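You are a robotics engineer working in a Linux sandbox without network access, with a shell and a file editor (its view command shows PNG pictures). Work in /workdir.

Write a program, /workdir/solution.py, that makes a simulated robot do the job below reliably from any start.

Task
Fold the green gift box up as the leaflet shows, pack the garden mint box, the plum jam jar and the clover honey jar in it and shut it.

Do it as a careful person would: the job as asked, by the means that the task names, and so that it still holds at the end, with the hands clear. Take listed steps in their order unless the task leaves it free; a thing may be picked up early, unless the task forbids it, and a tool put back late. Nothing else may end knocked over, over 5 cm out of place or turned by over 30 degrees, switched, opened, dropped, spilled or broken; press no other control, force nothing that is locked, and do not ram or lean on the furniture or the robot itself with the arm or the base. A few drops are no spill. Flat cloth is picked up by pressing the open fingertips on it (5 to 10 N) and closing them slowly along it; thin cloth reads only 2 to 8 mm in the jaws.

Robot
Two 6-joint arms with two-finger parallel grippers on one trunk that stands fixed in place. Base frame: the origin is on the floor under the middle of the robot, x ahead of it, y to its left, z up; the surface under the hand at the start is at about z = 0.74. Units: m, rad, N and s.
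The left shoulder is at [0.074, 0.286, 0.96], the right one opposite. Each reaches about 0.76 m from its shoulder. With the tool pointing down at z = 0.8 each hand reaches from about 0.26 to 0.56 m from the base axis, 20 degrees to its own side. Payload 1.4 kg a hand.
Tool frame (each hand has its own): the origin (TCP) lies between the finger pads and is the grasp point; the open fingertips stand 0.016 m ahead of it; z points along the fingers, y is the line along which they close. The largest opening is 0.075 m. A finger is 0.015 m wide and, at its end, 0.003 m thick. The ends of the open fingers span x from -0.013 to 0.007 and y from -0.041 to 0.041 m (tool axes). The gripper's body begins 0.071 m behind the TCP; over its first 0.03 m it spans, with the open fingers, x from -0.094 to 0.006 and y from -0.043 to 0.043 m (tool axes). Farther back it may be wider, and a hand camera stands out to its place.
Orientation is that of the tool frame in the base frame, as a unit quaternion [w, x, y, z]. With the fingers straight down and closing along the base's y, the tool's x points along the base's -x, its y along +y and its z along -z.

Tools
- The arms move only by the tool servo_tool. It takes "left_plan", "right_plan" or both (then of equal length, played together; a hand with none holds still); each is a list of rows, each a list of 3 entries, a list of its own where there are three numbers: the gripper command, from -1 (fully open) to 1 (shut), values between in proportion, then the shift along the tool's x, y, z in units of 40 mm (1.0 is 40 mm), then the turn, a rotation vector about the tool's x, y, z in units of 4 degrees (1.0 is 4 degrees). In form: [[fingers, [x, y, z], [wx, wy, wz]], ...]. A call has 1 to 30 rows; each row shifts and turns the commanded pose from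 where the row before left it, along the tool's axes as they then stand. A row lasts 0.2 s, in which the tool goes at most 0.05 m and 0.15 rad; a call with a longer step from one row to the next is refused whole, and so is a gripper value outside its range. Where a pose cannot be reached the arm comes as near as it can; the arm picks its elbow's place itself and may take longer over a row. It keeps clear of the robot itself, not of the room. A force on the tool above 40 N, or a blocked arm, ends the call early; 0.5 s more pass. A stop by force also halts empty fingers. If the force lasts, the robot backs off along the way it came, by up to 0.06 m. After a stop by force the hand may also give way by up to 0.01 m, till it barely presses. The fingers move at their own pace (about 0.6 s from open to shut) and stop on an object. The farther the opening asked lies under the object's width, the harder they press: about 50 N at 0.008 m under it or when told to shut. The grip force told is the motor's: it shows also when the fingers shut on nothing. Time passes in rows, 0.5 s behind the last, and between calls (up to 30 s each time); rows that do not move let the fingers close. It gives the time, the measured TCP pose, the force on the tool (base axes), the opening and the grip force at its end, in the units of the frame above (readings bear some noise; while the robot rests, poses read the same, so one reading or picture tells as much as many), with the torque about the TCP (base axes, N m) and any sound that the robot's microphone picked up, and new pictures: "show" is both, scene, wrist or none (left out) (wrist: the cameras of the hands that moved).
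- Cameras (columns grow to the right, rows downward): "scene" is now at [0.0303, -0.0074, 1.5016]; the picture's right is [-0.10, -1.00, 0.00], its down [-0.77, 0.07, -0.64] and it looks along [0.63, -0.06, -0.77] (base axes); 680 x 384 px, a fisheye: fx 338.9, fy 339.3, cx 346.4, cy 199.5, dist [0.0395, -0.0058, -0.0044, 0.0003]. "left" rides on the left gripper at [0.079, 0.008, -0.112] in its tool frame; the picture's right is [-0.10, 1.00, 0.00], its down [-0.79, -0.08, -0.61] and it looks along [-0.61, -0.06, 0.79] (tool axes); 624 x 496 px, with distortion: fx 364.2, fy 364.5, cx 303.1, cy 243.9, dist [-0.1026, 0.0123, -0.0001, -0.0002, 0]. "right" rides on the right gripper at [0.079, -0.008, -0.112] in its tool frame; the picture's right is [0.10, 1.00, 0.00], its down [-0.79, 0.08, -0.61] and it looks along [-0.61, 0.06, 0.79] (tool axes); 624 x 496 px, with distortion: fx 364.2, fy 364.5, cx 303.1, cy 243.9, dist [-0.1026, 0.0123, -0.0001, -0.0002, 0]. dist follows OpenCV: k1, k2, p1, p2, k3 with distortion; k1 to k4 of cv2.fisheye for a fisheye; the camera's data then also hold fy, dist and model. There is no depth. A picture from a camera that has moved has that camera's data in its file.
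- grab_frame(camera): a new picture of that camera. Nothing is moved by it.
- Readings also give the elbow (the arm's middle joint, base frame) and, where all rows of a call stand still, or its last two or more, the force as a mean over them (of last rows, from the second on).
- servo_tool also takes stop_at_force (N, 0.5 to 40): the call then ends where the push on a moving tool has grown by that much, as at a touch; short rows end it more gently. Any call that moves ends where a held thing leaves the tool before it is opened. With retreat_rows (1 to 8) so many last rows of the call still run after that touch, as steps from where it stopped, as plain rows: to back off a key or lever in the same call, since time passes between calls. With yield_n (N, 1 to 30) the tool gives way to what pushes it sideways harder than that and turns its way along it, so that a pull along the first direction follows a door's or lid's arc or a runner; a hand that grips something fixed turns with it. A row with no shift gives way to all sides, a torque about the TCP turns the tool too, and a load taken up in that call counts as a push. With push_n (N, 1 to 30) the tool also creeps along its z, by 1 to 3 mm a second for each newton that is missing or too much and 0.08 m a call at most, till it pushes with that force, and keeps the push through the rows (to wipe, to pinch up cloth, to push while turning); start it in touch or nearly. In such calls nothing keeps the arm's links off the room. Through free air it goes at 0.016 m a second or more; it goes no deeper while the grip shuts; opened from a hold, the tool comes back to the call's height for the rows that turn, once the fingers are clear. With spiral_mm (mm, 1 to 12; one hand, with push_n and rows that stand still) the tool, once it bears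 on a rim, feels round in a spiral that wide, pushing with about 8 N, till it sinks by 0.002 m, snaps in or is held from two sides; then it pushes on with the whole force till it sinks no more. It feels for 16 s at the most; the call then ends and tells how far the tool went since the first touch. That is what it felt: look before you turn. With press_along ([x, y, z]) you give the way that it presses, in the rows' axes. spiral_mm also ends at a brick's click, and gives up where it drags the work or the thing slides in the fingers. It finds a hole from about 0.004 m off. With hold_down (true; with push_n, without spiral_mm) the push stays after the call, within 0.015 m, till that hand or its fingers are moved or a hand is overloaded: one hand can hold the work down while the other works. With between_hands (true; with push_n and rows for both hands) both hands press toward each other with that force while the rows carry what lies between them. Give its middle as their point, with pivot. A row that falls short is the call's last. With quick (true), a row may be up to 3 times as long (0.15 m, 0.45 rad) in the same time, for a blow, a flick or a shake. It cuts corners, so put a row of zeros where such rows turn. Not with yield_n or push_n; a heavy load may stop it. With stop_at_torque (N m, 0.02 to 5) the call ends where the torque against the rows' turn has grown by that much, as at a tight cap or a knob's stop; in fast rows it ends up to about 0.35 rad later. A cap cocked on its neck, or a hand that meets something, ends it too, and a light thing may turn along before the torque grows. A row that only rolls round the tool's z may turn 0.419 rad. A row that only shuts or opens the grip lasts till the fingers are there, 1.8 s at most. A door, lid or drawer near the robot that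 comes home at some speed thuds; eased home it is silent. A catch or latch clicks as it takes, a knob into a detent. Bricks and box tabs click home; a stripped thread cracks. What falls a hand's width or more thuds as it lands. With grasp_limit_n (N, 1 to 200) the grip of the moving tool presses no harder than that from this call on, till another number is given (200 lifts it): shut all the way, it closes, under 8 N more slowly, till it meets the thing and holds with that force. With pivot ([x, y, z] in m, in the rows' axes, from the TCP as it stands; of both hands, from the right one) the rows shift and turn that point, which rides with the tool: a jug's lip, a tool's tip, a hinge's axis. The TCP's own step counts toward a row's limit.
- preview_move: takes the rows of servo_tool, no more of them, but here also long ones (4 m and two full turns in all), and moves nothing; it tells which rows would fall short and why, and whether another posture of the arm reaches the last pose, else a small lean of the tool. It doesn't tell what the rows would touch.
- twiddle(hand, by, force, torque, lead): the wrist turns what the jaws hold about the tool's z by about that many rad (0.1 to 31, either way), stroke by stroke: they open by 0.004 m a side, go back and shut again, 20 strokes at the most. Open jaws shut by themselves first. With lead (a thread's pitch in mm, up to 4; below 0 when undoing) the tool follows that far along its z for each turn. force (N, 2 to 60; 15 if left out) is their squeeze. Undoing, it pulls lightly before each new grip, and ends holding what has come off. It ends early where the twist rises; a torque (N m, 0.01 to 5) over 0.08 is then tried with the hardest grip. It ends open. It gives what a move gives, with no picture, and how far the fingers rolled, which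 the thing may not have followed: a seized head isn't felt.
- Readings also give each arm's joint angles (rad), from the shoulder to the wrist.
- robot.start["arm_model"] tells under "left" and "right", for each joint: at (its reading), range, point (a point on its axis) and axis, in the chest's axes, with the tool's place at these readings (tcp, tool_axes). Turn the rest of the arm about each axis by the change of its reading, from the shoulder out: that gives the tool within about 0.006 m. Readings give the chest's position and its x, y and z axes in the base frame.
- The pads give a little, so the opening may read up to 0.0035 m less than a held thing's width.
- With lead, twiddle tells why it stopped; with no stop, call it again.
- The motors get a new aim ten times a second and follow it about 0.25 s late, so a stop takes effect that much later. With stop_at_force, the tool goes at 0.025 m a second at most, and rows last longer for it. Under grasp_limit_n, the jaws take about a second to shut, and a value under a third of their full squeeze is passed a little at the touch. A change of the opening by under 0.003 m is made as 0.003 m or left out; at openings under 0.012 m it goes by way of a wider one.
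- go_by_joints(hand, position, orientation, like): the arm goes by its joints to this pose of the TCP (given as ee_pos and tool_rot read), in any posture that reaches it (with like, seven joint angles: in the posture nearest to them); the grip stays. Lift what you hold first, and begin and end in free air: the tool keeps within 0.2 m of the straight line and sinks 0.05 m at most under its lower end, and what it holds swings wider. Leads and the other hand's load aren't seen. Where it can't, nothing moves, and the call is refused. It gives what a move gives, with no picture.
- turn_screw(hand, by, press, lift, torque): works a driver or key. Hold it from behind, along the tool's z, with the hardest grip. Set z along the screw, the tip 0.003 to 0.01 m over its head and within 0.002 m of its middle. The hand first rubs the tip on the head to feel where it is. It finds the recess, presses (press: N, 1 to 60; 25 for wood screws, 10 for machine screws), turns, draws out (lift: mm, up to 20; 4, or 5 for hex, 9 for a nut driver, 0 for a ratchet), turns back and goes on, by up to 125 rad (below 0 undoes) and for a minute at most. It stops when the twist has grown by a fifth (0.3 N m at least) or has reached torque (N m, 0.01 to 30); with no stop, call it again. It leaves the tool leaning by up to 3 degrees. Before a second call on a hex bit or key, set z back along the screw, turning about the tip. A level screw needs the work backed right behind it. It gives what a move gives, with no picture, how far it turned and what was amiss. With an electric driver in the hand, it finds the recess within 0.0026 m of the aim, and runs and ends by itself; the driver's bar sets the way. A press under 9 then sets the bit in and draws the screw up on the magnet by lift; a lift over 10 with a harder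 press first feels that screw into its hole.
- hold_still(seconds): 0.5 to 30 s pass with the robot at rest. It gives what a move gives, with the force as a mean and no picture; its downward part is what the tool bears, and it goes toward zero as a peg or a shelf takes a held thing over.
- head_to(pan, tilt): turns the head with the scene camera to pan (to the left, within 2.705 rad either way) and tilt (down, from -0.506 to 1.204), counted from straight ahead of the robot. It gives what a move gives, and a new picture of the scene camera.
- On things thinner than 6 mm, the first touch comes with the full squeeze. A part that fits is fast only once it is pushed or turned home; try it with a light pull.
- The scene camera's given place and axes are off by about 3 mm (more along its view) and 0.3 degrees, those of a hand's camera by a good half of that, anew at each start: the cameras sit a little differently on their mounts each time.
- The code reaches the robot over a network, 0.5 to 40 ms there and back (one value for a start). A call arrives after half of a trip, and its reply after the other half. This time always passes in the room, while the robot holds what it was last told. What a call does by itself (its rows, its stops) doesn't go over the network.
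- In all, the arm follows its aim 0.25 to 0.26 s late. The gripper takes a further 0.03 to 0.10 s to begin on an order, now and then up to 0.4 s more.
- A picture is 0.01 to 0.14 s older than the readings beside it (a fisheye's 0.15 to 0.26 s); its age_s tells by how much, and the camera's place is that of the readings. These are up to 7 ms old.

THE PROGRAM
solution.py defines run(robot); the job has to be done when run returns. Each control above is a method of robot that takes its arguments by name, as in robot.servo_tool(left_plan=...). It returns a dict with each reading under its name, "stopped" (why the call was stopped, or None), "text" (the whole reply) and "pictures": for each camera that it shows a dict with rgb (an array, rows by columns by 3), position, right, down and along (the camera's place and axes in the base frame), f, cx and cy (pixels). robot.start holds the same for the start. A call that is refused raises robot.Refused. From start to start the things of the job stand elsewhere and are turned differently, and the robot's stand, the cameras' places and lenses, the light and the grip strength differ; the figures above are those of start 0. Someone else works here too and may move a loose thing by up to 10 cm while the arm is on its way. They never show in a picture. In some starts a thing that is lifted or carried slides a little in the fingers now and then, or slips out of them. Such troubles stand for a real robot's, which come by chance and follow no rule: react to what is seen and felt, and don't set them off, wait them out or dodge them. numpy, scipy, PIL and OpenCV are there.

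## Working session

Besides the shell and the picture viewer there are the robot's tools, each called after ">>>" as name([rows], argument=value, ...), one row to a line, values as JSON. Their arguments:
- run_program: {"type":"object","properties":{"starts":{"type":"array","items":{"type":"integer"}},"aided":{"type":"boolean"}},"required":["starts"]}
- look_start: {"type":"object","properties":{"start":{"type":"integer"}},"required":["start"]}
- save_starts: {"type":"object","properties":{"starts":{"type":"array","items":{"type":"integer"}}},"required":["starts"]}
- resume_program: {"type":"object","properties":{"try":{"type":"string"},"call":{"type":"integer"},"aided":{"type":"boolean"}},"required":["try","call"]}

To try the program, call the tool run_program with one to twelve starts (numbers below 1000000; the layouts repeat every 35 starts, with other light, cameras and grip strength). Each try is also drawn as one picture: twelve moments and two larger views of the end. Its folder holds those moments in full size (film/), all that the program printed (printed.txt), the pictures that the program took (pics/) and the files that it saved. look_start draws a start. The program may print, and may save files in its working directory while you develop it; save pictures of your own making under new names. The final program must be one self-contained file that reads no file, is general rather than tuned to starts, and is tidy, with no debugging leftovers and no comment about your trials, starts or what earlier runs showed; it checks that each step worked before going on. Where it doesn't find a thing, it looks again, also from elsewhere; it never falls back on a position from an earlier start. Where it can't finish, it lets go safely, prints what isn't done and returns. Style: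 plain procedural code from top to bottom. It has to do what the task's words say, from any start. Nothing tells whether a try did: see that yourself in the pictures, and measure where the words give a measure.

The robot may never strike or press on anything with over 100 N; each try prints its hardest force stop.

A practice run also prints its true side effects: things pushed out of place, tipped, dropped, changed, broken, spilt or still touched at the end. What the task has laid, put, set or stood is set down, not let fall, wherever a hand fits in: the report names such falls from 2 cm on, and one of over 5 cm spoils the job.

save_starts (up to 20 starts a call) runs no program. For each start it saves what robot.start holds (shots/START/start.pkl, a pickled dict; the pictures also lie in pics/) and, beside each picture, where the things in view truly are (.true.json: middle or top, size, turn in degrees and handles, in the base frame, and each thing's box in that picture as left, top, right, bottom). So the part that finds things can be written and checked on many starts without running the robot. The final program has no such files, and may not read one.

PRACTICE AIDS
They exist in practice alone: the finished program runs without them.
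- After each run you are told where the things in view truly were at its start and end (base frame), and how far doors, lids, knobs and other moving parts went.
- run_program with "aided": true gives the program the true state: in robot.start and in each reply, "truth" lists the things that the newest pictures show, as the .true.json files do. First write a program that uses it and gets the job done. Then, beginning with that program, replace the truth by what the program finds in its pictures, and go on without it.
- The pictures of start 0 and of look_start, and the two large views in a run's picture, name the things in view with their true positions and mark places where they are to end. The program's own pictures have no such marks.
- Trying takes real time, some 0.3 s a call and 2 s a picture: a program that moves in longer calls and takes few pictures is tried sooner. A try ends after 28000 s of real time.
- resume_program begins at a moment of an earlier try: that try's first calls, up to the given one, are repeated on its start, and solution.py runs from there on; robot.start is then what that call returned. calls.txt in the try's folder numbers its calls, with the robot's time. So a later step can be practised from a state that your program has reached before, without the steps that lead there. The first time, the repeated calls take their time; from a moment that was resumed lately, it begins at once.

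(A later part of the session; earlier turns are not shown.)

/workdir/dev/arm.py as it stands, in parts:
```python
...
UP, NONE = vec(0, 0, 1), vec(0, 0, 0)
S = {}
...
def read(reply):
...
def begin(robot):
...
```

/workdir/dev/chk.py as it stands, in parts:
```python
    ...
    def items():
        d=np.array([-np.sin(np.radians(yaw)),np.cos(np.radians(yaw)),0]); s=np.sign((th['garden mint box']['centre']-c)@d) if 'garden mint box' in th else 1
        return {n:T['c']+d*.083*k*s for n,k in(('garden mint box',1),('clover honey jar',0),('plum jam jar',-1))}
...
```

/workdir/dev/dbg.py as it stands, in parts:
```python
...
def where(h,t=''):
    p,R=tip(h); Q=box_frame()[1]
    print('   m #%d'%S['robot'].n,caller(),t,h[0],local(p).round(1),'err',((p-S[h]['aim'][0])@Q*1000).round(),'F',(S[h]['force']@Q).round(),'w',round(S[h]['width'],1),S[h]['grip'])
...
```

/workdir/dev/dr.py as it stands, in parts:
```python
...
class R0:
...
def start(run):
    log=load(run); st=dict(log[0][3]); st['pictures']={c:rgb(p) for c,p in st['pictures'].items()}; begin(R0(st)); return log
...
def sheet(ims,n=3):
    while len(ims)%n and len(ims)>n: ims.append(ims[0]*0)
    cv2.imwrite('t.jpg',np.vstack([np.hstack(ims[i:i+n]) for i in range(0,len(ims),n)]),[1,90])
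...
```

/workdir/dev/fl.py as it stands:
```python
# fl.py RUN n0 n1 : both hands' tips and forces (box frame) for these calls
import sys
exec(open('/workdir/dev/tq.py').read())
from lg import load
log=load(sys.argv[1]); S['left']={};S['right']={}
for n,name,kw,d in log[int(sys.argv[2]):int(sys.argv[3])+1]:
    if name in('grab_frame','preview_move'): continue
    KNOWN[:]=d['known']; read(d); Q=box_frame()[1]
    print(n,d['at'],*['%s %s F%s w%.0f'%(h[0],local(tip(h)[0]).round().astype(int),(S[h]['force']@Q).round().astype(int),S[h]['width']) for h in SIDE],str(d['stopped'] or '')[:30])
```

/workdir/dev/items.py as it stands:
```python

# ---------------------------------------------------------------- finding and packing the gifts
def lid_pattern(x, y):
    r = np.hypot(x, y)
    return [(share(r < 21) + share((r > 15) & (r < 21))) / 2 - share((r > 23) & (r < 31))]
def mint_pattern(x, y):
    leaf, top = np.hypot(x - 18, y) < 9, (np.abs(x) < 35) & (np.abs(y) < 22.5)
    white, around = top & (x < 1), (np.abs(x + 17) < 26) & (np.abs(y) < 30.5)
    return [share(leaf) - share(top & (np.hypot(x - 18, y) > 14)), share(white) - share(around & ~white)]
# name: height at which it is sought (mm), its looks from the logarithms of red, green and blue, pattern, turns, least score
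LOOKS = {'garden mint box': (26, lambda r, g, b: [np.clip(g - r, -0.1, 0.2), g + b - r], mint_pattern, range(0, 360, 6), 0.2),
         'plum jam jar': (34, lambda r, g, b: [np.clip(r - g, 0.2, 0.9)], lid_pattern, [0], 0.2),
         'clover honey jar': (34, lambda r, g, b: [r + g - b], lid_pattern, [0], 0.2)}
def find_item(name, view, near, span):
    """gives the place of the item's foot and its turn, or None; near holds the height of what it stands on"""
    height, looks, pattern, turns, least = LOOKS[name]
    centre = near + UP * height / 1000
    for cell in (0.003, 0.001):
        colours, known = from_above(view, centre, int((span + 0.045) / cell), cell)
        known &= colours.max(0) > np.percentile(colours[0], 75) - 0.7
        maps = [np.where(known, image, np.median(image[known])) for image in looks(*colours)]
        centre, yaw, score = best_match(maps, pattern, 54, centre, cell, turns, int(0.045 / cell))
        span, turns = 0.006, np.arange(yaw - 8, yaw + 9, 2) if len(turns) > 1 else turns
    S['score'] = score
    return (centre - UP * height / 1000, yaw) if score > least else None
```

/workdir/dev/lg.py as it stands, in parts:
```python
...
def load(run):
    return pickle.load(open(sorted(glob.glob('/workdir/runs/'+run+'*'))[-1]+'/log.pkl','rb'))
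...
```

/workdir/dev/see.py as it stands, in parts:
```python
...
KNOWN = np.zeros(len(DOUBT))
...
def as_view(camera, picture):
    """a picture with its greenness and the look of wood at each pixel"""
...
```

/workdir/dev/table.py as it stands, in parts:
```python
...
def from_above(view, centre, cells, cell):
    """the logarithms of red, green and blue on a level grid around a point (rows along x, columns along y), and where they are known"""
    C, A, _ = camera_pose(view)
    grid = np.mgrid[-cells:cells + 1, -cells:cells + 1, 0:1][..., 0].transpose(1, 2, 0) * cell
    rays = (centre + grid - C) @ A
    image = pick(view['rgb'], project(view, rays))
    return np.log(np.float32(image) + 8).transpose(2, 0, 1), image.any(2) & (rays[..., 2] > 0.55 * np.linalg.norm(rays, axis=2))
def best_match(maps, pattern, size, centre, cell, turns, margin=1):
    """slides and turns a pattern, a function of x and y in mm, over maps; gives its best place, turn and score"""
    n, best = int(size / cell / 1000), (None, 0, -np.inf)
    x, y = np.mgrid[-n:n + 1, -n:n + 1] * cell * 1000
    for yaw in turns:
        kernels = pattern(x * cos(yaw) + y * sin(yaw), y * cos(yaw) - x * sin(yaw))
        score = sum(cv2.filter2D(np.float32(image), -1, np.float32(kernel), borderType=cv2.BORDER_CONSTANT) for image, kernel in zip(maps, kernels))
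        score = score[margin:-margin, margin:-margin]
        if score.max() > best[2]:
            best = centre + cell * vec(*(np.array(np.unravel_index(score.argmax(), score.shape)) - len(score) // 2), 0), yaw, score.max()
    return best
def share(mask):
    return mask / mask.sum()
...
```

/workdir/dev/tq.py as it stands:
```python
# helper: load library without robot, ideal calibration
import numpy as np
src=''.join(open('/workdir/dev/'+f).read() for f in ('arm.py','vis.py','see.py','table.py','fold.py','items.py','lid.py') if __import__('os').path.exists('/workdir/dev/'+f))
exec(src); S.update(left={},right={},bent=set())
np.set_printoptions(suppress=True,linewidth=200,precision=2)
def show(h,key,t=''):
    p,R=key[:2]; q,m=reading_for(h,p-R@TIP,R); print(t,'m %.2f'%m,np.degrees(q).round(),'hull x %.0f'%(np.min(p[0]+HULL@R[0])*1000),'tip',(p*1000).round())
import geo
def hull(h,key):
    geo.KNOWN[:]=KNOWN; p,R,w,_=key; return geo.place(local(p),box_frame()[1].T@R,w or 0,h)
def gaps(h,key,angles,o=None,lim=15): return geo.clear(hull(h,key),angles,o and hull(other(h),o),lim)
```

```bash
cd /workdir/dev; sed -n 205,400p old/fold_v3.py; cat old/e/e40.py; cat t4.py t5.py geo.py lg.py
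```

```text
    KNOWN[:3] = x, y, np.radians(yaw)

# ---------------------------------------------------------------- packing
# name: width, place in the box, lean of the hand, fingertips above the thing's foot and beyond its middle, squeeze
ITEMS = {'garden mint box': (45, (38, 5), -90, 36, 12, 8, 14), 'plum jam jar': (43, (-42, -17), -80, 33, 22, 9, 30), 'clover honey jar': (43, (-16, 26), -80, 44, 24, 11, 30)}
def pack(name, foot, azimuth):
    h = 'right'
    size, place, toward, lean, up, beyond, squeeze = ITEMS[name]
    R = hand(azimuth, azimuth, lean)
    p = foot + vec(-cos(azimuth) * beyond, -sin(azimuth) * beyond, up) / 1000
    none = np.zeros(3)
    travel(h, (p + [0, 0, 0.12], R, 68, none))
    move(h, [(p + [0, 0, 0.04], R, 68, none)]); settle(h)
    move(h, [(p, R, 68, none)], speed=60); settle(h); where(h, 'at')
    move(h, [(p, R, 0, none)], rest=5, grasp_limit_n=squeeze); where(h, 'grip')
    move(h, [(p + [0, 0, 0.09], R, 0, none)], speed=100)
    R, x, y = hand(toward, toward, lean), place[0] - cos(toward) * beyond, place[1] - sin(toward) * beyond
    move(h, [pose((190, -20, up + 95), R, 0), pose((x, y - 6, up + 95), R, 0)], speed=150); settle(h); where(h, 'over')
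    move(h, [pose((x, y, up + 14), R, 0)], speed=70); settle(h); where(h, 'low')
    move(h, [pose((x, y, up + 2), R, 0, (0, 0, -3))], speed=30); where(h, 'set')
    move(h, [pose((x, y, up + 2), R, size + 9)], rest=2, grasp_limit_n=200)
    move(h, [pose((x, y - 8, up + 30), R, size + 9), pose((x, y - 20, up + 100), R, size + 9), pose((190, -20, up + 100), R, size + 9)])

# ---------------------------------------------------------------- the lid
def on_wing(h, angle, gap=0, push=1, d=42):
    along, normal = vec(cos(angle), -sin(angle), 0), vec(sin(angle), cos(angle), 0)
    toward = np.interp(angle, [0, 40, 140], [-12, -22, -90])
    R = hand(toward, toward, np.interp(angle, [0, 140], [42, 56]))
    return pose(across(h, vec(87.1, 60, 123) + along * d + normal * (5 + gap)), own(h, R), 0, across(h, -normal * 3 * push))
def fold_wing(h, top):
    travel(h, on_wing(h, 0, 22, 0, 100))
    move(h, [on_wing(h, 0, 22, 0, 80), on_wing(h, 0, 22, 0)]); settle(h, 2.5)
    move(h, [on_wing(h, a) for a in np.linspace(0, top, 12)], speed=70)
    settle(h, 2.5, 2); where(h); truth(('scene', h))
    wait(4)
    move(h, [on_wing(h, a, push=0) for a in (140, 115, 95)] + [on_wing(h, 80, 20, 0, 60)])
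def lid_point(x, lid, s, off=0):
    return vec(x, 60 - s * sin(lid) + off * cos(lid), 64.5 + s * cos(lid) + off * sin(lid))
def tuck_point(x, lid, tuck, d, off=0):
    a = lid + tuck
    return lid_point(x, lid, 114.4) + vec(0, off * cos(a) - d * sin(a), d * cos(a) + off * sin(a))
def on_tuck(lid, tuck, width, force=(0, 0, 0), out=0, off=0):
    R = turn([1, 0, 0], lid + tuck) @ hand(0, 0, 65)
    return pose(tuck_point(45 + out * sin(65), lid, tuck, 24 + out * cos(65), off), R, width, force)
def fold_tuck():
    h = 'right'
    travel(h, on_tuck(0, 0, 50, out=90))
    move(h, [on_tuck(0, 0, 50)]); settle(h)
    move(h, [on_tuck(0, 0, 0)], rest=5, grasp_limit_n=40); where(h, 'tuck')
    move(h, [on_tuck(0, 0, 0, (0, 0, -7))] + [on_tuck(-2, a, 0, (0, 2, -7)) for a in (15, 40, 65, 90)], speed=90); where(h); truth()
    wait(2)
    move(h, [on_tuck(a, 84 - 1.1 * a, 0, (0, -f, -g)) for a, f, g in ((8, 3, 7), (18, 3, 6), (28, 1, 5), (36, 0, 4))], speed=70); settle(h, 3); where(h); truth()
def astride(lid, tuck, roll, width, push=0, draw=0, gap=0):
    """the right hand astride the lid's front crease, its front finger on the tuck flap"""
    R, a = turn([1, 0, 0], roll) @ hand(0, 0, 50), lid + tuck
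    return finger(tuck_point(3, lid, tuck, 32, 3 + gap), R, width, [0, -1, 0], vec(0, -cos(a), -sin(a)) * push + vec(0, -sin(a), cos(a)) * draw)
def on_top(lid, roll, width, press=0, gap=0):
    return finger(lid_point(3, lid, 92, 3 + gap), turn([1, 0, 0], roll) @ hand(0, 0, 50), width, [0, 1, 0], -vec(0, cos(lid), sin(lid)) * press)
def backstop(gap, push=0, out=0):
    return pose((-10 - out, 66 + gap, 36), turn([1, 0, 0], -15) @ hand(180, 180, 25), 0, (0, -push, 0))
def leave_tuck():
    move('right', [on_tuck(22, 52, 0)], rest=0)
    move('right', [on_tuck(22, 52, 30, off=8)], rest=2, grasp_limit_n=200)
    move('right', [on_tuck(22, 52, 30, out=80, off=8)])
def shut_lid():
    a = truth(set_box=True)
    lid, tuck = a.get('lid', 14), a.get('tuck', 49); expect(lid=lid, tuck=tuck)
    move('right', [pose(tuck_point(130, lid, tuck, 32, 50), hand(0, 0, 55), 44), astride(lid, tuck, 0, 44, gap=30)])
    move('right', [astride(lid, tuck, 0, 44, gap=8)]); settle('right')
    move('right', [astride(lid, tuck, 0, 44), astride(27, 54, 4, 44, 1), astride(38, 62, 8, 44, 2)], speed=50); settle('right', 2.5, 2); where('right'); truth(set_box=True); expect(lid=38, tuck=62)
    travel('left', pose((-190, 50, 90), hand(180, 180, 30), 0))
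    move('left', [backstop(14, out=150), backstop(14, out=40), backstop(8)]); settle('left')
    move('left', [backstop(0)], speed=40); settle('left'); where('left'); truth()
    mark('u')
    for l, t, roll, width, push, draw, back in ((45, 75, 15, 46, 3.5, -0.5, 2), (50, 95, 25, 44, 6, 0, 4), (54, 112, 30, 42, 6.5, 2, 5), (61, 117, 30, 40, 6.5, 3, 5.5), (71, 111, 28, 46, 5.5, 3, 4.5)):
        move_both([backstop(0, back)], [astride(l, t, roll, width, push, draw)], speed=50); settle('right', 2.5, 2)
        where('left'); where('right'); truth(('scene', 'right')); expect(lid=l, tuck=t)
    move_both([backstop(0)], [on_top(75, 15, 72, 3)], speed=50, grasp_limit_n=200); where('right'); truth(); expect(lid=90, tuck=90)
    move('right', [on_top(83, 8, 75, 6), on_top(91, 5, 75, 12)], speed=40); bear('right', 15); where('right'); truth()
    move('left', [backstop(12), backstop(14, out=150), pose((-190, 50, 110), hand(180, 180, 30), 0)])
    wait(5)
    move('right', [on_top(90, 5, 75, 0, 5), on_top(90, 5, 75, 0, 90)]); truth()
    wait(20); truth(('scene', 'right'))
def main(robot):
    move('right',[side_key('right',(110,-20,120),0,30,pitch=40),pose((250,-30,150),hand(-90,-90,30),68)])
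    carry('left',0.385,0.17,-80)
    release('left',100); travel('left',pose((-220,20,150),hand(-150,-150,30),0)); truth(set_box=True)
    pack('garden mint box',vec(0.359,-0.195,0.745),232)
    pack('plum jam jar',vec(0.505,-0.274,0.745),175)
    pack('clover honey jar',vec(0.432,-0.234,0.745),180)
    truth(set_box=True)
    r=robot.grab_frame(camera='scene')
    for x in r.get('truth',[]):
        if x['name'] in ITEMS: print(x['name'],local(x['centre']).round(),x.get('yaw'),x.get('tilt'))
    mark('k')
    grip_side('right'); truth(set_box=True)
    carry('right',0.43,0.17,-90); truth(set_box=True)
    fold_wing('left',168); truth(set_box=True); expect(left_wing=100)
    grip_side('left',-16,46); release('right',100); truth(set_box=True)
    fold_wing('right',168); truth(set_box=True); expect(right_wing=100)
    p,R,w,F=S['left']['aim']; move('left',[(p,R,30,F*0)],rest=2,grasp_limit_n=200); move('left',[(p+[-0.03,0,0.05],R,30,F*0),(p+[-0.03,0.1,0.1],R,30,F*0)])
    mark('w')
    travel('right',pose((190,40,250),hand(0,0,50),50))
    fold_tuck()
    shut_lid()
exec(open('/workdir/dev/dr.py').read().split("if __name__")[0]); exec(open('/workdir/dev/items.py').read())
import glob,os
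for run in sorted(glob.glob('/workdir/runs/07[456]*')):
    log=start(os.path.basename(run))
    ent=[e for e in log if e[1]=='grab_frame' and e[3]['at'].startswith(('clear_the_way','slide_tray'))]
    for e in ent[:2]:
        KNOWN[:]=e[3]['known']; c,p=list(e[3]['pictures'].items())[0]; v=as_view(c,rgb(p)); t={x['name']:x for x in e[3]['truth']}; s=''
        for n in LOOKS:
            if n not in t: s+=' '*26; continue
            ce=np.array(t[n]['centre']); ce[2]=.745
            LOOKS[n]=LOOKS[n][:4]+(-9,)
            f=find_item(n,v,ce+[.02,.01,0],.13); s+=' | %4.0f %4.0f %4.0f %5.2f  '%(*(f[0]-ce)[:2]*1000,(f[1]-t[n]['yaw']+180)%360-180 if 'mint' in n else 0,S['score'])
        print(os.path.basename(run)[2:],c[0],s)
exec(open('/workdir/dev/dr.py').read().split("if __name__")[0]); exec(open('/workdir/dev/items.py').read())
import glob,os
np.set_printoptions(precision=2)
print('      white / beige / leaf / tray / wood / plum / honey centre / honey rim   (g, r-g, g-b)')
for run in ('074_start20','075_start26','075_start29','075_start5','075_start7','076_start42','076_start61'):
    log=start(run)
    ent=[e for e in log if e[1]=='grab_frame' and e[3]['at'].startswith(('clear_the_way','slide_tray'))]
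    for e in ent[:2]:
        KNOWN[:]=e[3]['known']; c,p=list(e[3]['pictures'].items())[0]; v=as_view(c,rgb(p)); t={x['name']:x for x in e[3]['truth']}; s=''
        def val(n,z,m):
            ce=np.array(t[n]['centre']); ce[2]=z; im,k=from_above(v,ce,110,.001); X,Y=np.mgrid[-110:111,-110:111]; a=t[n]['yaw']; x,y=X*cos(a)+Y*sin(a),Y*cos(a)-X*sin(a)
            r,g,b=np.median(im[:,m(x,y)&k],1); return '%.2f %5.2f %5.2f |'%(g,r-g,g-b)
        try:
          M,P,H='garden mint box','plum jam jar','clover honey jar'
          print(run[3:],c[0],val(M,.771,lambda x,y:(x<-4)&(x>-31)&(abs(y)<18)),val(M,.771,lambda x,y:(x>4)&(x<32)&(abs(y)<20)&(np.hypot(x-18,y)>14)),val(M,.771,lambda x,y:np.hypot(x-18,y)<7),val(H,.75,lambda x,y:(abs(x)>42)&(abs(x)<55)&(abs(y)<30)),val(H,.75,lambda x,y:(abs(x)>80)&(abs(y)<30)),val(P,.783,lambda x,y:np.hypot(x,y)<14),val(H,.783,lambda x,y:np.hypot(x,y)<9),val(H,.783,lambda x,y:abs(np.hypot(x,y)-16)<2))
        except Exception as x: pass
# offline clearance checks and drawings
import numpy as np, cv2
from scipy.spatial import cKDTree
exec(''.join(open('/workdir/dev/'+f).read() for f in ('arm.py','vis.py','see.py')))
def boxpts(x0,x1,y0,y1,z0,z1,s=8):
    g=np.stack(np.meshgrid(*[np.linspace(a,b,int(abs(b-a)/s)+2) for a,b in((x0,x1),(y0,y1),(z0,z1))]),-1).reshape(-1,3); return g
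import functools
def gripper(w): return gripper_(int(round(max(w,0)/4)*4))
@functools.cache
def gripper_(w):
    P={}
    for k,s in(('f+',1),('f-',-1)):
        L=[]
        for z in np.r_[np.arange(16,-20,-2.),np.arange(-20,-61,-4)]:
            xl=np.interp(-z,[-16,0,22,37,50],[-4,-18,-40,-60,-92]); th=3+(16-z)*.34
            for x in np.linspace(xl,7,int((7-xl)/3)+2):
                t=th*np.interp(x,[xl,max(xl+.1,-10)],[0.4,1]) if xl<-12 else th
                L+=[(x,s*(w/2+u),z) for u in(0,t/2,t)]
        P[k]=np.array(L)
    P['plate']=np.vstack([boxpts(-94,7,-43,43,-80,-60),boxpts(-80,0,-w/2-27,w/2+27,-68,-58,12)])
    a=np.linspace(0,6.28,20); P['wrist']=np.array([(-44+30*np.cos(t),30*np.sin(t),z) for t in a for z in np.arange(-80,-200,-10)])
    P['cam']=np.vstack([boxpts(70,95,-18,18,-135,-100),np.linspace((0,0,-160),(80,0,-125),12)])
    for k in P: P[k]=P[k]-[0,0,16]
    return P
def place(p,R,w,h=None):
    G={k:v@R.T+np.array(p,float) for k,v in gripper(w).items()}
    if h:
        pw,Rw,_,_=pose(p,R); q,m=reading_for(h,pw-Rw@TIP,Rw); J,A,_=frames(h,q); J=local(J)
        L=[]
        A=A@box_frame()[1]
        for a,b,r in((J[3],J[4],33),(J[2],J[3],33),(J[4]-A[4]*35,J[4]-A[4]*100,33)):
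            d=(b-a)/np.linalg.norm(b-a); u=np.cross(d,[.3,.5,.8]);u/=np.linalg.norm(u); v=np.cross(d,u)
            L+=[a+(b-a)*t+r*(np.cos(f)*u+np.sin(f)*v) for t in np.linspace(0,1,14) for f in np.linspace(0,6,10)]
        G['arm']=np.array(L[:280]); G['motor']=np.array(L[280:])
    return G
def margin(h,p,R):
    pw,Rw,_,_=pose(p,R); q,m=reading_for(h,pw-Rw@TIP,Rw); return round(float(m),2),q.round(2)
def panel_dist(P,angles):
    out={}
    for n,(R,t) in folded(angles).items():
        Q=(P-t)@R; poly=np.array(PANELS[n][3],float); a=poly;b=np.roll(poly,-1,0); d=b-a
        s=np.clip(((Q[:,None,:2]-a)*d).sum(2)/(d*d).sum(1),0,1); e=np.linalg.norm(Q[:,None,:2]-a-s[...,None]*d,axis=2).min(1)
        cr=d[:,0]*(Q[:,None,1]-a[:,1])-d[:,1]*(Q[:,None,0]-a[:,0]); ins=(cr>=0).all(1)|(cr<=0).all(1)
        out[n]=np.hypot(np.where(ins,0,e),np.maximum(np.abs(Q[:,2]-1.5)-1.5,0)).min()
    return out
def clear(G,angles,other=None,lim=12):
    s=[]
    for k,P in G.items():
        if P[:,2].min()<lim and k[0]!='f': s.append('%s/table %.0f'%(k,P[:,2].min()))
        s+=['%s/%s %.0f'%(k,n,d) for n,d in panel_dist(P,angles).items() if d<lim]
        if other:
            for k2,P2 in other.items():
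                d=cKDTree(P).query(P2)[0].min()
                if d<30: s.append('%s~%s %.0f'%(k,k2,d))
    return ', '.join(s)
def draw(scenes,views=((-90,0),(180,0),(-90,90)),k=0.9,c=(0,30,70),size=(370,300)):
    rows=[]
    for angles,Gs in scenes:
        ims=[]
        for az,el in views:
            f=vec(cos(az)*cos(el),sin(az)*cos(el),sin(el)); r=vec(-sin(az),cos(az),0); u=np.cross(f,r)
            im=np.full((size[1],size[0],3),255,np.uint8); pr=lambda P:np.int32(np.c_[(P-c)@r*k+size[0]/2,size[1]/2-(P-c)@u*k])
            for G,col in zip(Gs,((200,80,0),(0,0,220))):
                for n,P in G.items():
                    if n not in('cam','arm'): cv2.polylines(im,[cv2.convexHull(pr(P))],1,col)
                    else:
                        for x,y in pr(P): cv2.circle(im,(int(x),int(y)),0,col)
            for n,(R,t) in folded(angles).items():
                cv2.polylines(im,[pr(np.c_[np.array(PANELS[n][3],float),np.full(len(PANELS[n][3]),1.5)]@R.T+t)],1,(0,130,0),1,cv2.LINE_AA)
            ims.append(im)
        rows.append(np.hstack(ims))
    cv2.imwrite('/workdir/dev/t.png',np.vstack(rows))
S.update(left={},right={}); KNOWN[:3]=0.37,0.17,-1.5
import pickle,glob,cv2,numpy as np
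def load(run):
    return pickle.load(open(sorted(glob.glob('/workdir/runs/'+run+'*'))[-1]+'/log.pkl','rb'))
def rgb(p):
    p=dict(p); p['rgb']=cv2.imdecode(p['rgb'],1)[:,:,::-1].copy()
    for k in('position','right','down','along','dist'): p[k]=np.array(p[k],float)
    return p
```

```bash
cd /workdir/dev; ls ../runs | tail -12; ./pr 076_start5 | tail -40; ./pr 076_start42 | tail -22;  ./pr 076_start61 | tail -12; ./pr 076_start20 | tail -12
```

```text
074_start20
074_start26
074_start29
074_start7
075_start26
075_start29
075_start5
075_start7
076_start20
076_start42
076_start5
076_start61
L #365 raise_front:7 354 155 -84 err -3 2 0 127/5,70/1 | F=18 rbe=87 ri=26 lbe=87 li=26 lw=24
L #377 raise_front:17 362 159 -87 err -2 2 -0 147/4,78/0 F 90(91) lfe -21(-24) rfe -26(-27) | F=91 rfe=-27 rbe=87 ri=26 lfe=-24 lbe=87 li=26 lw=24
MARK front 377
L #380 grip_front:4 363 159 -87 err -1 2 -0 220/1,101/4 | F=91 rfe=-27 rbe=87 ri=26 lfe=-24 lbe=87 li=26 lw=24
L #389 carry:3 363 160 -87 err -1 3 -0 236/0 | F=91 rfe=-27 rbe=87 ri=26 lfe=-24 lbe=87 li=26 lw=24
L #394 carry:3 358 170 -83 err -1 3 -0 246/0 | F=91 rfe=-27 rbe=87 ri=26 lfe=-24 lbe=87 li=26 lw=24
L #405 fold_front_ear:15 358 172 -83 err -1 5 -0 260/1,233/6 rfe 84(85) | F=91 rfe=85 rbe=87 ri=26 lfe=-24 lbe=87 li=26 lw=24
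L #408 grip_front:4 357 171 -83 err -2 4 -0 166/0,81/1 | F=91 rfe=85 rbe=87 ri=26 lfe=-24 lbe=87 li=26 lw=24
L #416 carry:3 359 170 -83 err -1 3 0 201/2 | F=91 rfe=85 rbe=87 ri=26 lfe=-24 lbe=87 li=26 lw=24
L #421 carry:3 357 167 -91 err -1 3 1 193/4 | F=91 rfe=85 rbe=87 ri=26 lfe=-24 lbe=87 li=26 lw=24
L #433 fold_front_ear:15 357 166 -91 err -1 2 1 228/2,190/8 lfe 88(86) | F=92 rfe=85 rbe=87 ri=26 lfe=86 lbe=87 li=26 lw=24
L #435 carry:3 358 167 -92 err -0 3 0 243/3 | F=92 rfe=85 rbe=87 ri=26 lfe=86 lbe=87 li=26 lw=24
L #438 carry:3 358 169 -74 err -1 5 0 237/0 | F=91 rfe=85 rbe=87 ri=26 lfe=86 lbe=87 li=26 lw=24
MARK fears 441
L #444 hold_base:3 357 169 -74 err -2 5 -0 243/1,103/2 | F=91 rfe=85 rbe=87 ri=26 lfe=86 lbe=87 li=26 lw=24
L #452 grip_wing:3 359 170 -74 err -1 4 0 269/0,61/1 lw 24(24) | F=91 rfe=85 rbe=87 ri=26 lfe=86 lbe=87 li=26 lw=24
L #469 raise_back:13 364 168 -77 err 0 4 0 233/0 B 78(74) lw 4(10) | F=91 rfe=85 B=74 rbe=87 ri=26 lfe=86 lbe=87 li=26 lw=10 lid=4
L #476 raise_back:18 367 167 -79 err -0 4 0 225/0 B 75(73) lid 5(6) lw -0(5) | F=91 rfe=85 B=73 rbe=87 ri=26 lfe=86 lbe=87 li=26 lw=5 lid=6
MARK back 480
L #483 roll_side:5 365 167 -80 err -1 5 -1 288/0,59/8 | F=91 rfe=85 B=70 rbe=87 ri=26 lfe=86 lbe=87 li=26 lw=3 lid=8
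L #497 latch_side:5 362 164 -80 err 0 4 0 184/1 | F=89 rfe=90 ro=90 rt=14 B=83 rbe=90 ri=136 lfe=86 lbe=87 li=26 lw=3 lid=11
! #523 clamp:1 heard: click, click
MARK right 529
L #533 grip_side:2 360 159 -81 err 0 2 0 180/1,82/8 | F=89 rfe=90 ro=90 rt=90 B=86 rbe=90 ri=89 lfe=86 lbe=87 li=26 lw=3 lid=7
L #546 fold_left_side:3 360 159 -80 err 0 2 1 222/3,111/4 lid 2(1) lw 9(12) | F=89 rfe=90 ro=90 rt=90 B=87 rbe=90 ri=91 lfe=86 lbe=87 li=26 lw=12
L #547 carry:3 360 160 -80 err 0 3 1 227/2 | F=89 rfe=90 ro=90 rt=90 B=87 rbe=90 ri=91 lfe=86 lbe=87 li=26 lw=12
L #553 carry:3 406 171 -87 err 1 3 1 187/5 | F=89 rfe=90 ro=90 rt=90 B=87 rbe=90 ri=91 lfe=86 lbe=87 li=26 lw=12
L #556 roll_side:5 406 170 -87 err 1 2 1 188/7,64/3 | F=89 rfe=90 ro=90 rt=90 B=87 rbe=90 ri=91 lfe=86 lbe=87 li=26 lw=12
L #566 latch_side:5 432 151 -95 err 1 4 0 133/3 | F=89 rfe=90 ro=90 rt=90 B=90 rbe=90 ri=91 lfe=89 lo=84 lbe=120 li=115 lw=15
! #593 clamp:1 STOP stopped in row 1 (left hand): the force on the tool passed its limit at 65 N (the readings are from after the 
Traceback (most recent call last):
 File "solution.py", line 1139, in run
 File "solution.py", line 1057, in fold_left_side
 File "solution.py", line 1025, in latch_side
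 File "solution.py", line 1025, in <genexpr>
 File "solution.py", line 1009, in clamp
 File "solution.py", line 1108, in wrapped
 File "solution.py", line 221, in move
 File "solution.py", line 164, in send
RuntimeError: stopped in row 1 (left hand): the force on the tool passed its limit at 65 N (the readings are from after the stop); the commanded pose is now the measured 
MARK flaps 252
L #255 pinch:13 348 179 -89 err -2 1 1 88/1,77/2 rbe 1(0) | ri=27 F=20 li=26 lw=24
L #267 pinch:13 348 181 -89 err -2 -1 -0 108/0,74/0 rbe 29(28) | rbe=28 ri=26 F=20 li=26 lw=24
L #279 pinch:13 349 181 -89 err -3 -1 -0 107/0,82/1 rbe 69(68) | rbe=68 ri=26 F=20 li=26 lw=24
L #293 flip_back_ear:18 354 176 -89 err -3 1 1 155/0,64/1 rbe 88(87) | rbe=87 ri=26 F=20 li=26 lw=24
L #296 pinch:13 355 175 -90 err -2 0 0 194/0,72/0 lbe -0(0) | rbe=87 ri=26 F=20 li=26 lw=24
L #308 pinch:13 354 176 -89 err -2 1 -0 205/1,76/0 lbe 29(27) | rbe=87 ri=26 F=20 li=26 lbe=27 lw=24
L #318 pinch:13 343 174 -89 err -2 2 1 237/1,78/1 lbe 67(66) | rbe=86 ri=26 F=19 li=25 lbe=66 lw=24
L #330 flip_back_ear:18 342 174 -89 err -3 1 0 226/1,78/3 lbe 88(87) | rbe=86 ri=26 F=19 li=25 lbe=87 lw=24
MARK ears 331
L #336 hold_base:3 342 176 -89 err -3 3 -0 213/1,157/6 | rbe=86 ri=26 F=19 li=25 lbe=87 lw=24
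L #346 raise_front:7 342 173 -89 err -4 -1 0 144/0,71/2 | rbe=86 ri=26 F=19 li=25 lbe=87 lw=24
L #365 raise_front:17 361 182 -98 err -3 -1 -0 118/1,77/1 F 37(37) lfe 1(0) rfe -0(0) | rbe=86 ri=26 F=37 li=25 lbe=87 lw=24
L #369 raise_front:7 361 182 -98 err -3 -1 -0 128/0,81/0 | rbe=86 ri=26 F=37 li=25 lbe=87 lw=24
! #380 raise_front:12 STOP stopped in row 7 (left hand): the force on the tool passed its limit at 41 N (the readings are from after the 
Traceback (most recent call last):
 File "solution.py", line 1139, in run
 File "solution.py", line 870, in raise_front
 File "solution.py", line 1108, in wrapped
 File "solution.py", line 221, in move
 File "solution.py", line 164, in send
RuntimeError: stopped in row 7 (left hand): the force on the tool passed its limit at 41 N (the readings are from after the stop); the commanded pose is now the measured 
L #362 flip_back_ear:18 377 157 -91 err 5 -2 -0 184/1,82/3 lbe 88(88) | ri=21 rbe=87 F=21 li=26 lbe=88 lw=20
MARK ears 363
L #368 hold_base:3 375 159 -92 err 3 0 -1 191/0,124/11 | ri=21 rbe=87 F=21 li=26 lbe=88 lw=20
! #373 hold_base:6 STOP stopped in row 4 (right hand): the force on the tool passed its limit at 40 N (the readings are from after the
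Traceback (most recent call last):
 File "solution.py", line 1139, in run
 File "solution.py", line 861, in raise_front
 File "solution.py", line 746, in hold_base
 File "solution.py", line 1108, in wrapped
 File "solution.py", line 221, in move
 File "solution.py", line 164, in send
RuntimeError: stopped in row 4 (right hand): the force on the tool passed its limit at 40 N (the readings are from after the stop); the commanded pose is now the measured
L #153 drag_blank:24 379 167 -85 err 5 -1 -0 145/0,79/13,162/17 | 
L #163 drag_blank:6 378 167 -85 err 4 -1 -0 232/0 | 
L #170 drag_blank:24 379 167 -85 err 5 -1 -0 147/0,78/12,161/16 | 
L #180 drag_blank:6 378 167 -85 err 5 -1 -0 232/0 | 
L #187 drag_blank:24 379 167 -85 err 6 -1 -0 147/0,81/13,159/17 | 
L #197 drag_blank:6 378 167 -85 err 5 -2 1 234/0 | 
L #204 drag_blank:24 379 167 -86 err 6 -2 0 145/0,80/13,162/17 | 
Traceback (most recent call last):
 File "solution.py", line 1139, in run
 File "solution.py", line 717, in lay_out
 File "solution.py", line 703, in drag_blank
RuntimeError: the blank cannot be brought to a working place
```

```bash
cd /workdir/dev; ./pr 076_start61 '#(36[6-9]|37[0-9]) '; python3 fl.py 076_start61 369 374; ./pr 076_start42 '#(34[6-9]|35[0-9]|36[0-4]|37[0-9]|380) '; python3 - <<'E'
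from lg import load
log=load('076_start61'); print(log[373][3]['text'][:900]); print(log[373][2])
E
```

```text
== 076_start61
L #368 hold_base:3 375 159 -92 err 3 0 -1 191/0,124/11 | ri=21 rbe=87 F=21 li=26 lbe=88 lw=20
 m #369 hold_base:4 r [80.3 29.7 13.7] err [1 -2 -2] F [3 -1 1] w 0.0 44.2
 m #372 hold_base:5 settled r [81.4 30.3 15.2] err [2 -2 -1] F [-0 -0 -1] w 0.0 43.9
! #373 hold_base:6 STOP stopped in row 4 (right hand): the force on the tool passed its limit at 40 N (the readings are from after the
369 hold_base:4 l [-212   16  137] F[ 2 -2 -1] w75 r [80 30 14] F[ 3 -1  1] w0 
370 hold_base:5 l [-212   16  138] F[ 2 -2 -1] w75 r [79 34 18] F[ 0  0 -1] w0 
371 hold_base:5 l [-213   16  138] F[ 0 -2  0] w75 r [79 29 15] F[-1  1 -2] w0 
372 hold_base:5 l [-213   16  137] F[ 1 -3  0] w75 r [81 30 15] F[ 0  0 -1] w0 
373 hold_base:6 l [-213   17  138] F[0 1 0] w75 r [81 28  6] F[0 0 1] w0 stopped in row 4 (right hand):
== 076_start42
L #346 raise_front:7 342 173 -89 err -4 -1 0 144/0,71/2 | rbe=86 ri=26 F=19 li=25 lbe=87 lw=24
 m #348 raise_front:8 l [17.4 -93.7 9.5] err [-2 -5 0] F [-1 -0 1] w 75.0 0.1
 m #354 raise_front:9 settled l [18.9 -86 10.5] err [-0 3 1] F [1 -1 -2] w 75.0 0.2
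 m #355 brace:2 r [80.2 25.2 -1.9] err [4 -7 -5] F [5 -0 27] w 0.0 42.6
 m #357 raise_front:11 l [17.2 -53.2 61] err [-2 -15 -6] F [1 -3 -3] w 60.6 2.4
 m #359 raise_front:12 l [1.3 -34.9 9.3] err [-18 -33 -25] F [4 -14 20] w 24.9 3.6
 m #359 raise_front:13 settled l [1.3 -34.9 9.3] err [-18 -33 -25] F [4 -14 20] w 24.9 3.6
 m #361 brace:2 r [77 31.4 -1.6] err [1 -0 -5] F [3 -2 23] w 0.0 41.8
 m #363 raise_front:16 l [18.4 -49.2 128.3] err [-1 1 1] F [1 0 -2] w 59.7 0.1
 m #371 raise_front:8 l [19.4 -85.5 28] err [0 -5 -2] F [1 -0 1] w 74.7 0.1
 m #377 raise_front:9 settled l [18.8 -77.5 30.8] err [-0 3 1] F [1 -1 1] w 74.7 0.1
 m #378 brace:2 r [82.6 22.6 -2.7] err [1 -4 -6] F [4 0 25] w 0.0 42.5
 m #379 raise_front:11 l [18.9 -41.1 67] err [-0 -2 -0] F [-1 -1 -2] w 60.3 1.6
! #380 raise_front:12 STOP stopped in row 7 (left hand): the force on the tool passed its limit at 41 N (the readings are from after the 
time_s: 494.2
left_ee_pos: [0.3916, 0.373, 0.8885]
left_tool_rot: [0.088, 0.568, 0.815, -0.076]
left_wrist_force: [0.7, -0.1, 0.4]
left_torque: [0.0, 0.02, 0.03]
left_width: 0.075
left_gripper_force: 0.0
left_joint angles: [-0.204, 0.319, 0.0, 1.798, 1.012, 1.34, -1.421]
left_elbow: [0.161, 0.3211, 1.2109]
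right_ee_pos: [0.3915, 0.0751, 0.7689]
right_tool_rot: [0.263, -0.602, 0.721, 0.221]
right_wrist_force: [0.4, -0.2, 1.2]
right_torque: [-0.03, 0.0, 0.03]
right_width: 0.0
right_gripper_force: 0.1
right_joint angles: [0.759, 0.777, 0.0, 1.737, 0.03, 1.178, -0.508]
right_elbow: [0.2089, -0.1591, 1.148]
right joints allow a turn about the tool's z of: [2.618, -1.571]
chest position: [0.0, -0.0, 0.96]
chest axes: [[1.0, 0.0, 0.0], [0.0, 1.0, 0.0], [0.0, 0.0, 1.0]]
head pan, tilt: [0.099, 1.002]
stops so far: 1, the hardest at 40 N
stopped in row 4 (right hand): the force on the tool passed
{'right_plan': [[1.0, [0.9171817390016281, 0.25856449964334427, 0.5624647240969323], [-0.15874018493647846, 0.8136219126980034, 0.48416620668147414]], [1.0, [0.19667799769402064, 0.04138310466794466, 0.11276332877144235], [-0.05059283564430431, 0.1847256850395182, 0.08515835531028126]], [1.0, [0.19607904933442538, 0.041142859400112655, 0.11331089677575054], [-0.050753151942517824, 0.18520933317422925, 0.08470535255955486]], [1.0, [0.0, 0.0, 0.0], [0.0, 0.0, 0.0]]]}
```

```bash
cd /workdir/dev; python3 fl.py 076_start5 548 570; ./pr 076_start5 '#(48[3-9]|49[0-9]|50[0-9]|51[0-9]|52[0-9]) '
```

```text
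549 carry:10 l [-211   14  136] F[-1  1  1] w0 r [90 26 37] F[ 2 -2  0] w9 
550 carry:11 l [-211   14  136] F[0 1 0] w0 r [92 30 39] F[ 2 -3  0] w9 
552 carry:12 l [-211   14  135] F[-1  2  0] w0 r [90 27 33] F[ 0 -1 15] w9 
554 roll_side:4 l [-239   24   96] F[ 0 -2  0] w0 r [96 -9 33] F[ 1  0 14] w9 
557 roll_side:6 l [-237   21    8] F[0 1 1] w0 r [95 -8 33] F[ 0 -1 15] w9 
558 roll_side:7 l [-237   22    7] F[ 2 -1  0] w0 r [95 -8 33] F[ 1 -1 15] w9 
559 roll_side:7 l [-239   25    9] F[ 1 -1  1] w0 r [95 -7 34] F[ 1 -1 14] w9 
560 roll_side:7 l [-240   27   10] F[ 2 -2  1] w0 r [95 -8 33] F[ 0  0 15] w9 
561 roll_side:8 l [-167   20   67] F[-3  2  0] w0 r [95 -8 33] F[ 1 -2 15] w9 
563 push_along:5 l [-81  29  73] F[-1  0  3] w60 r [115   0  33] F[ 5 -1 16] w10 
565 push_along:5 l [-60  37  57] F[ -4 -12  16] w45 r [113   4  33] F[ 3  1 13] w9 
567 clamp:1 l [-80  37  60] F[ -7 -12  10] w35 r [96  4 33] F[ 4  5 10] w10 
568 clamp:1 l [-81  37  60] F[ -3 -14  16] w36 r [96  5 32] F[ 2  4 12] w10 
569 clamp:1 l [-80  51  59] F[ -3 -15  21] w36 r [95  8 33] F[ 1  5 11] w11 
570 latch_side:10 l [-81  52  61] F[-1 -8  8] w36 r [96  7 33] F[ 2  3 15] w11 
== 076_start5
L #483 roll_side:5 365 167 -80 err -1 5 -1 288/0,59/8 | F=91 rfe=85 B=70 rbe=87 ri=26 lfe=86 lbe=87 li=26 lw=3 lid=8
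 m #484 roll_side:6 r [240.8 20 6.3] err [-1 -6 -4] F [0 1 1] w 0.0 41.7
 m #487 roll_side:7 settled r [241.8 23.4 8] err [1 -3 -2] F [-1 -1 0] w 0.0 41.4
 m #488 roll_side:8 r [170.2 20.8 66.3] err [-10 -5 0] F [2 -0 -2] w 0.0 41.4
 m #490 push_along:5 r [75.8 21.2 65.1] err [-5 -3 -5] F [2 -1 2] w 60.0 0.7
 m #491 roll_side:17 l [-73.2 52.1 132.8] err [-2 2 4] F [-3 2 5] w 2.6 32.0
 m #494 roll_side:18 settled l [-73 54 131.4] err [-2 4 3] F [-3 -2 10] w 2.6 31.5
 m #496 push_along:5 r [87 23.8 32.6] err [6 -1 -4] F [4 -1 2] w 30.8 5.5
L #497 latch_side:5 362 164 -80 err 0 4 0 184/1 | F=89 rfe=90 ro=90 rt=14 B=83 rbe=90 ri=136 lfe=86 lbe=87 li=26 lw=3 lid=11
 m #499 clamp:1 r [99.5 24.9 34.6] err [5 0 -5] F [-2 3 -3] w 8.0 52.1
 m #501 clamp:1 r [92 24 40.2] err [-3 -1 1] F [-3 3 -1] w 34.2 0.4
 m #503 clamp:1 r [91.3 22.7 22.7] err [-4 -2 1] F [1 -3 10] w 34.4 0.8
 m #503 latch_side:10 bear 6 r [91.3 22.7 22.7] err [-4 -2 1] F [1 -3 10] w 34.4 0.8
 m #505 clamp:1 r [90.9 23.5 24.3] err [-4 -1 3] F [2 -2 8] w 34.4 1.3
 m #507 latch_side:13 r [91.2 21.2 16.8] err [-4 -3 -5] F [-1 -1 16] w 34.0 0.0
 m #509 latch_side:13 r [93.2 16.1 6.6] err [-2 -8 -15] F [-0 -1 28] w 34.0 0.1
 m #509 latch_side:13 bear 34 r [93.2 16.1 6.6] err [-2 -8 -15] F [-0 -1 28] w 34.0 0.1
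 m #511 clamp:1 r [93.5 16.9 7.1] err [-1 -8 -14] F [-0 -2 28] w 34.0 0.0
 m #513 clamp:1 r [89.9 23.9 22.1] err [-5 -1 1] F [1 -1 3] w 34.2 0.7
 m #515 clamp:1 r [98.6 24 22.6] err [4 -0 1] F [3 -2 5] w 8.4 54.2
 m #517 clamp:1 r [99.2 19.2 14.5] err [4 -5 -7] F [3 -3 26] w 8.4 53.4
 m #519 latch_side:18 r [101.1 17 8.8] err [6 -8 -13] F [1 -2 29] w 8.4 53.4
 m #519 latch_side:18 bear 32 r [101.1 17 8.8] err [6 -8 -13] F [1 -2 29] w 8.4 53.4
 m #521 clamp:1 r [102.2 17.6 8.7] err [7 -7 -13] F [0 -3 28] w 8.8 13.6
! #523 clamp:1 heard: click, click
 m #523 clamp:1 r [102.4 18.3 8.7] err [7 -6 -13] F [1 -3 28] w 9.2 7.2
 m #525 clamp:1 r [100.2 19.7 9.4] err [5 -5 -12] F [1 -2 27] w 16.4 0.4
 m #527 latch_side:23 r [97.6 22.9 32.1] err [2 -2 -1] F [-0 0 -2] w 25.0 0.0
 m #529 latch_side:25 r [91.2 6.2 99.6] err [-4 1 5] F [-1 0 -1] w 29.6 0.1
```

```bash
cd /workdir/dev; cat > t6.py <<'E'
exec(open('/workdir/dev/dr.py').read().split("if __name__")[0])
import glob,os,json,pickle
ims=[]
for st in range(0,35,3):
    s=pickle.load(open(f'/workdir/shots/{st}/start.pkl','rb')); begin(R0(s)); KNOWN[:]=0
    from lay import load as ld
    th=ld(st)
    if 'clover honey jar' not in th: continue
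    v=as_view('scene',{k:(np.array(x) if isinstance(x,list) else x) for k,x in s['pictures']['scene'].items()})
    c=np.array(th['clover honey jar']['centre']); c[2]=.775
    im,k=from_above(v,c,150,.001); ims.append(np.uint8(np.clip(np.exp(im)-8,0,255)).transpose(1,2,0)[::-1,::-1,::-1].copy())
sheet(ims,4)
E
python3 t6.py; cat lay.py | head -12
```

```text
import json,glob,numpy as np,cv2
OUT=[(0,-121.6),(95,-121),(125,-117),(149.4,-104),(149.4,-64),(160,-61.5),(228.5,-53),(228.5,53),(160,61.5),(149.4,64),(149.4,104),(125,117),(95,121),(118,141),(140.5,174),(140.5,210),(87,230),(82,277),(64,292.7)]
OUT=np.array(OUT+[(-x,y) for x,y in OUT[::-1]])/1000
def load(s):
    th={}
    for f in glob.glob(f'/workdir/shots/{s}/**/*.true.json',recursive=True):
        d=json.load(open(f)); d=d if isinstance(d,list) else d.get('things',d)
        for x in d: th[x['name']]=x
    return th
def R2(a): a=np.radians(a); return np.array([[np.cos(a),-np.sin(a)],[np.sin(a),np.cos(a)]])
if __name__=='__main__':
    ims=[]
```

View /workdir/dev/t.jpg

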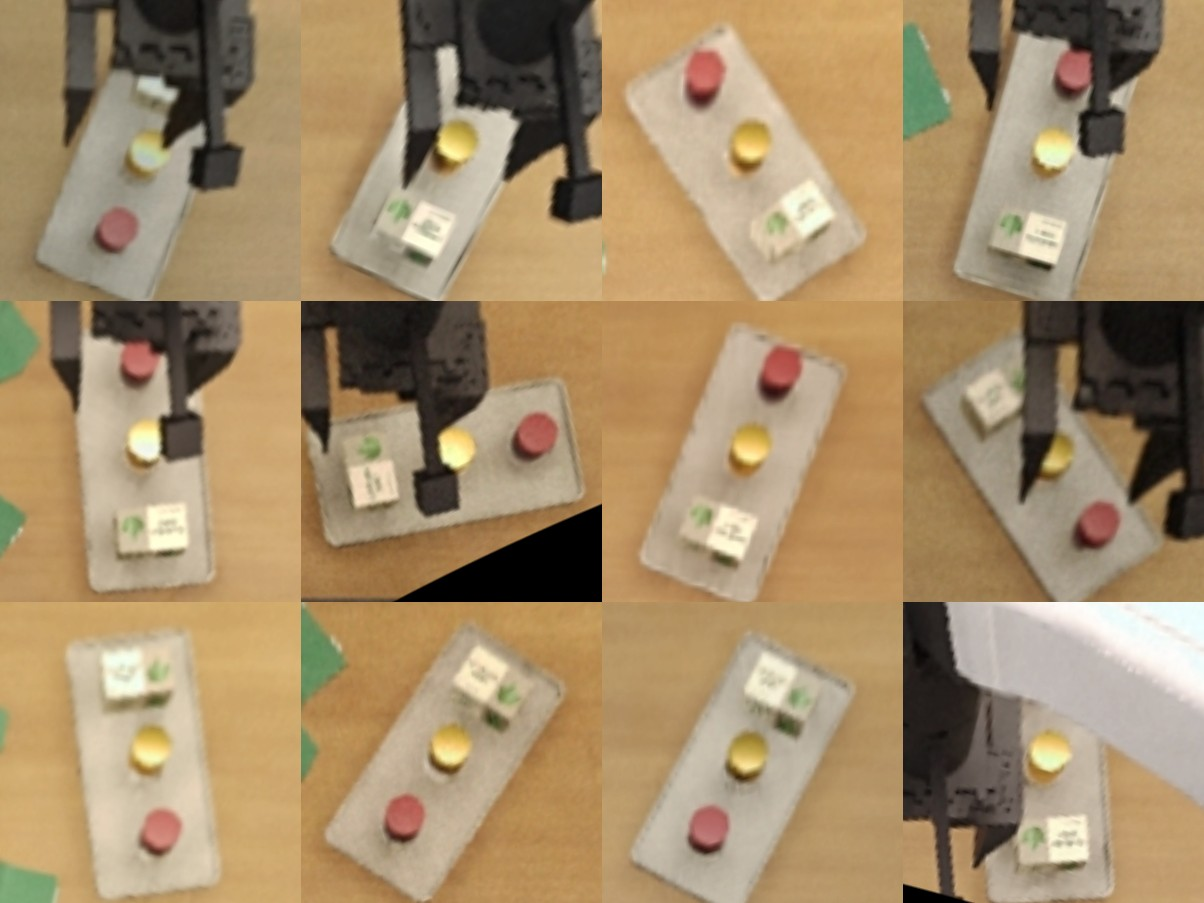

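```bash
cd /workdir/dev; python3 - <<'E'
s=open('table.py').read()
s=s.replace("""        score = sum(cv2.filter2D(np.float32(image), -1, np.float32(kernel), borderType=cv2.BORDER_CONSTANT) for image, kernel in zip(maps, kernels))
        score = score[margin:-margin, margin:-margin]
""","""        scores = [cv2.filter2D(np.float32(image), -1, np.float32(kernel), borderType=cv2.BORDER_CONSTANT) for image, kernel in zip(maps, kernels)]
        score = np.maximum(scores, 0).prod(0)[margin:-margin, margin:-margin] ** (1 / len(maps))
""")
open('table.py','w').write(s)
open('items.py','w').write('''
# ---------------------------------------------------------------- finding and packing the gifts
def lid_pattern(x, y):
    r = np.hypot(x, y)
    return [(share(r < 21) + share((r > 15) & (r < 21))) / 2 - share((r > 23) & (r < 31))]
def mint_pattern(x, y):
    leaf, top = np.hypot(x - 18, y), (np.abs(x) < 35) & (np.abs(y) < 22.5)
    white, around = top & (x < 0), (np.abs(x + 17.5) < 25) & (np.abs(y) < 30)
    return [share(leaf < 9) - share(top & (leaf > 14) & (leaf < 26)), share(white) - share(around & ~white)]
# name: height at which it is sought (mm), its looks from the logarithms of red, green and blue, pattern, turns, least score
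LOOKS = {'garden mint box': (26, lambda r, g, b: [np.clip(g - r, -0.1, 0.15), (r + b) / 2], mint_pattern, range(0, 360, 8), 0.2),
         'plum jam jar': (34, lambda r, g, b: [np.clip(r + b - 2 * g, 0, 0.6)], lid_pattern, [0], 0.2),
         'clover honey jar': (34, lambda r, g, b: [r + g - b], lid_pattern, [0], 0.2)}
def find_item(name, view, near, span):
    """gives the place of the item's foot and its turn, or None; near holds the height of what it stands on"""
    height, looks, pattern, turns, least = LOOKS[name]
    centre = near + UP * height / 1000
    for cell in (0.003, 0.001):
        colours, known = from_above(view, centre, int((span + 0.045) / cell), cell)
        known &= colours.max(0) > np.percentile(colours[0], 75) - 0.7
        maps = [np.where(known, image, np.median(image[known])) for image in looks(*colours)]
        centre, yaw, score = best_match(maps, pattern, 54, centre, cell, turns, int(0.045 / cell))
        span, turns = 0.006, np.arange(yaw - 8, yaw + 9, 2) if len(turns) > 1 else turns
    S['score'] = score
    return (centre - UP * height / 1000, yaw) if score > least else None
''')
E
python3 t4.py
```

```text
4_start20 s  |    4   -5   -6  0.19   |    5   -4    0  0.31   |    4   -1    0  0.36  
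4_start20 r  |    1   -6   -4  0.23   |    3   -3    0  0.00   |    2   -2    0  0.44  
4_start26 s  |  117  144  -96  0.16   |    3    2    0  0.39   |    0    2    0  0.36  
4_start26 r  |    6   -1   -8  0.23   |    2    2    0  0.15   |    4    2    0  0.60  
4_start29 s  |    4    0   -3  0.14   |    6    2    0  0.33   |    3    3    0  0.34  
4_start29 r  |    6    3    1  0.20   |   72   26    0  0.00   |    7    2    0  0.62  
4_start7 s  |   -3    1   -6  0.11   |    1    0    0  0.26   |   -2    0    0  0.14  
4_start7 r  |  -29   73 -180  0.10   |    1   -1    0  0.27   |    0   -2    0  0.51  
5_start26 s  |    5    0   -8  0.16   |    3    2    0  0.40   |    1    2    0  0.35  
5_start26 r  |    6   -1   -6  0.24   |    2    2    0  0.15   |    3    1    0  0.60  
5_start29 s  |    4    0   -3  0.14   |    6    2    0  0.33   |    2    3    0  0.34  
5_start29 r  |    6   -2   -5  0.18   |    8    2    0  0.03   |    7    1    0  0.38  
5_start5 s  |    0   -1   -4  0.20   |   -1    1    0  0.40   |   -5    3    0  0.41  
5_start5 r  |   81  -11 -180  0.19   |   -3    2    0  0.49   |   -4    2    0  0.52  
5_start7 s  |   -3    1   -4  0.12   |    1    0    0  0.27   |   -2    0    0  0.14  
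5_start7 r  |   -1    2   -4  0.19   |    1   -2    0  0.01   |    3    1    0  0.41  
6_start20 s  |    3   -1    0  0.18   |    5   -3    0  0.31   |    5   -3    0  0.34  
6_start20 r  |    1   -6   -4  0.23   |    3   -3    0  0.01   |    2   -2    0  0.45  
6_start42 s  |   -6    0   -4  0.16   |   -3   -1    0  0.29   |   -4   -1    0  0.28  
6_start42 r  |   -4    5   -2  0.21   |   72   35    0  0.00   |    0    5    0  0.51  
6_start5 s  |    1   -1   -4  0.20   |    0    1    0  0.38   |   -4    2    0  0.40  
6_start5 r  |   81  -11 -180  0.17   |   -3    2    0  0.49   |   -4    2    0  0.52  
6_start61 s  |    3   -1  -14  0.18   |    4   -4    0  0.34   |    0   -3    0  0.38  
6_start61 r  |   12  -13   16  0.16   |    0   -5    0  0.21   |    0   -5    0  0.60  
```

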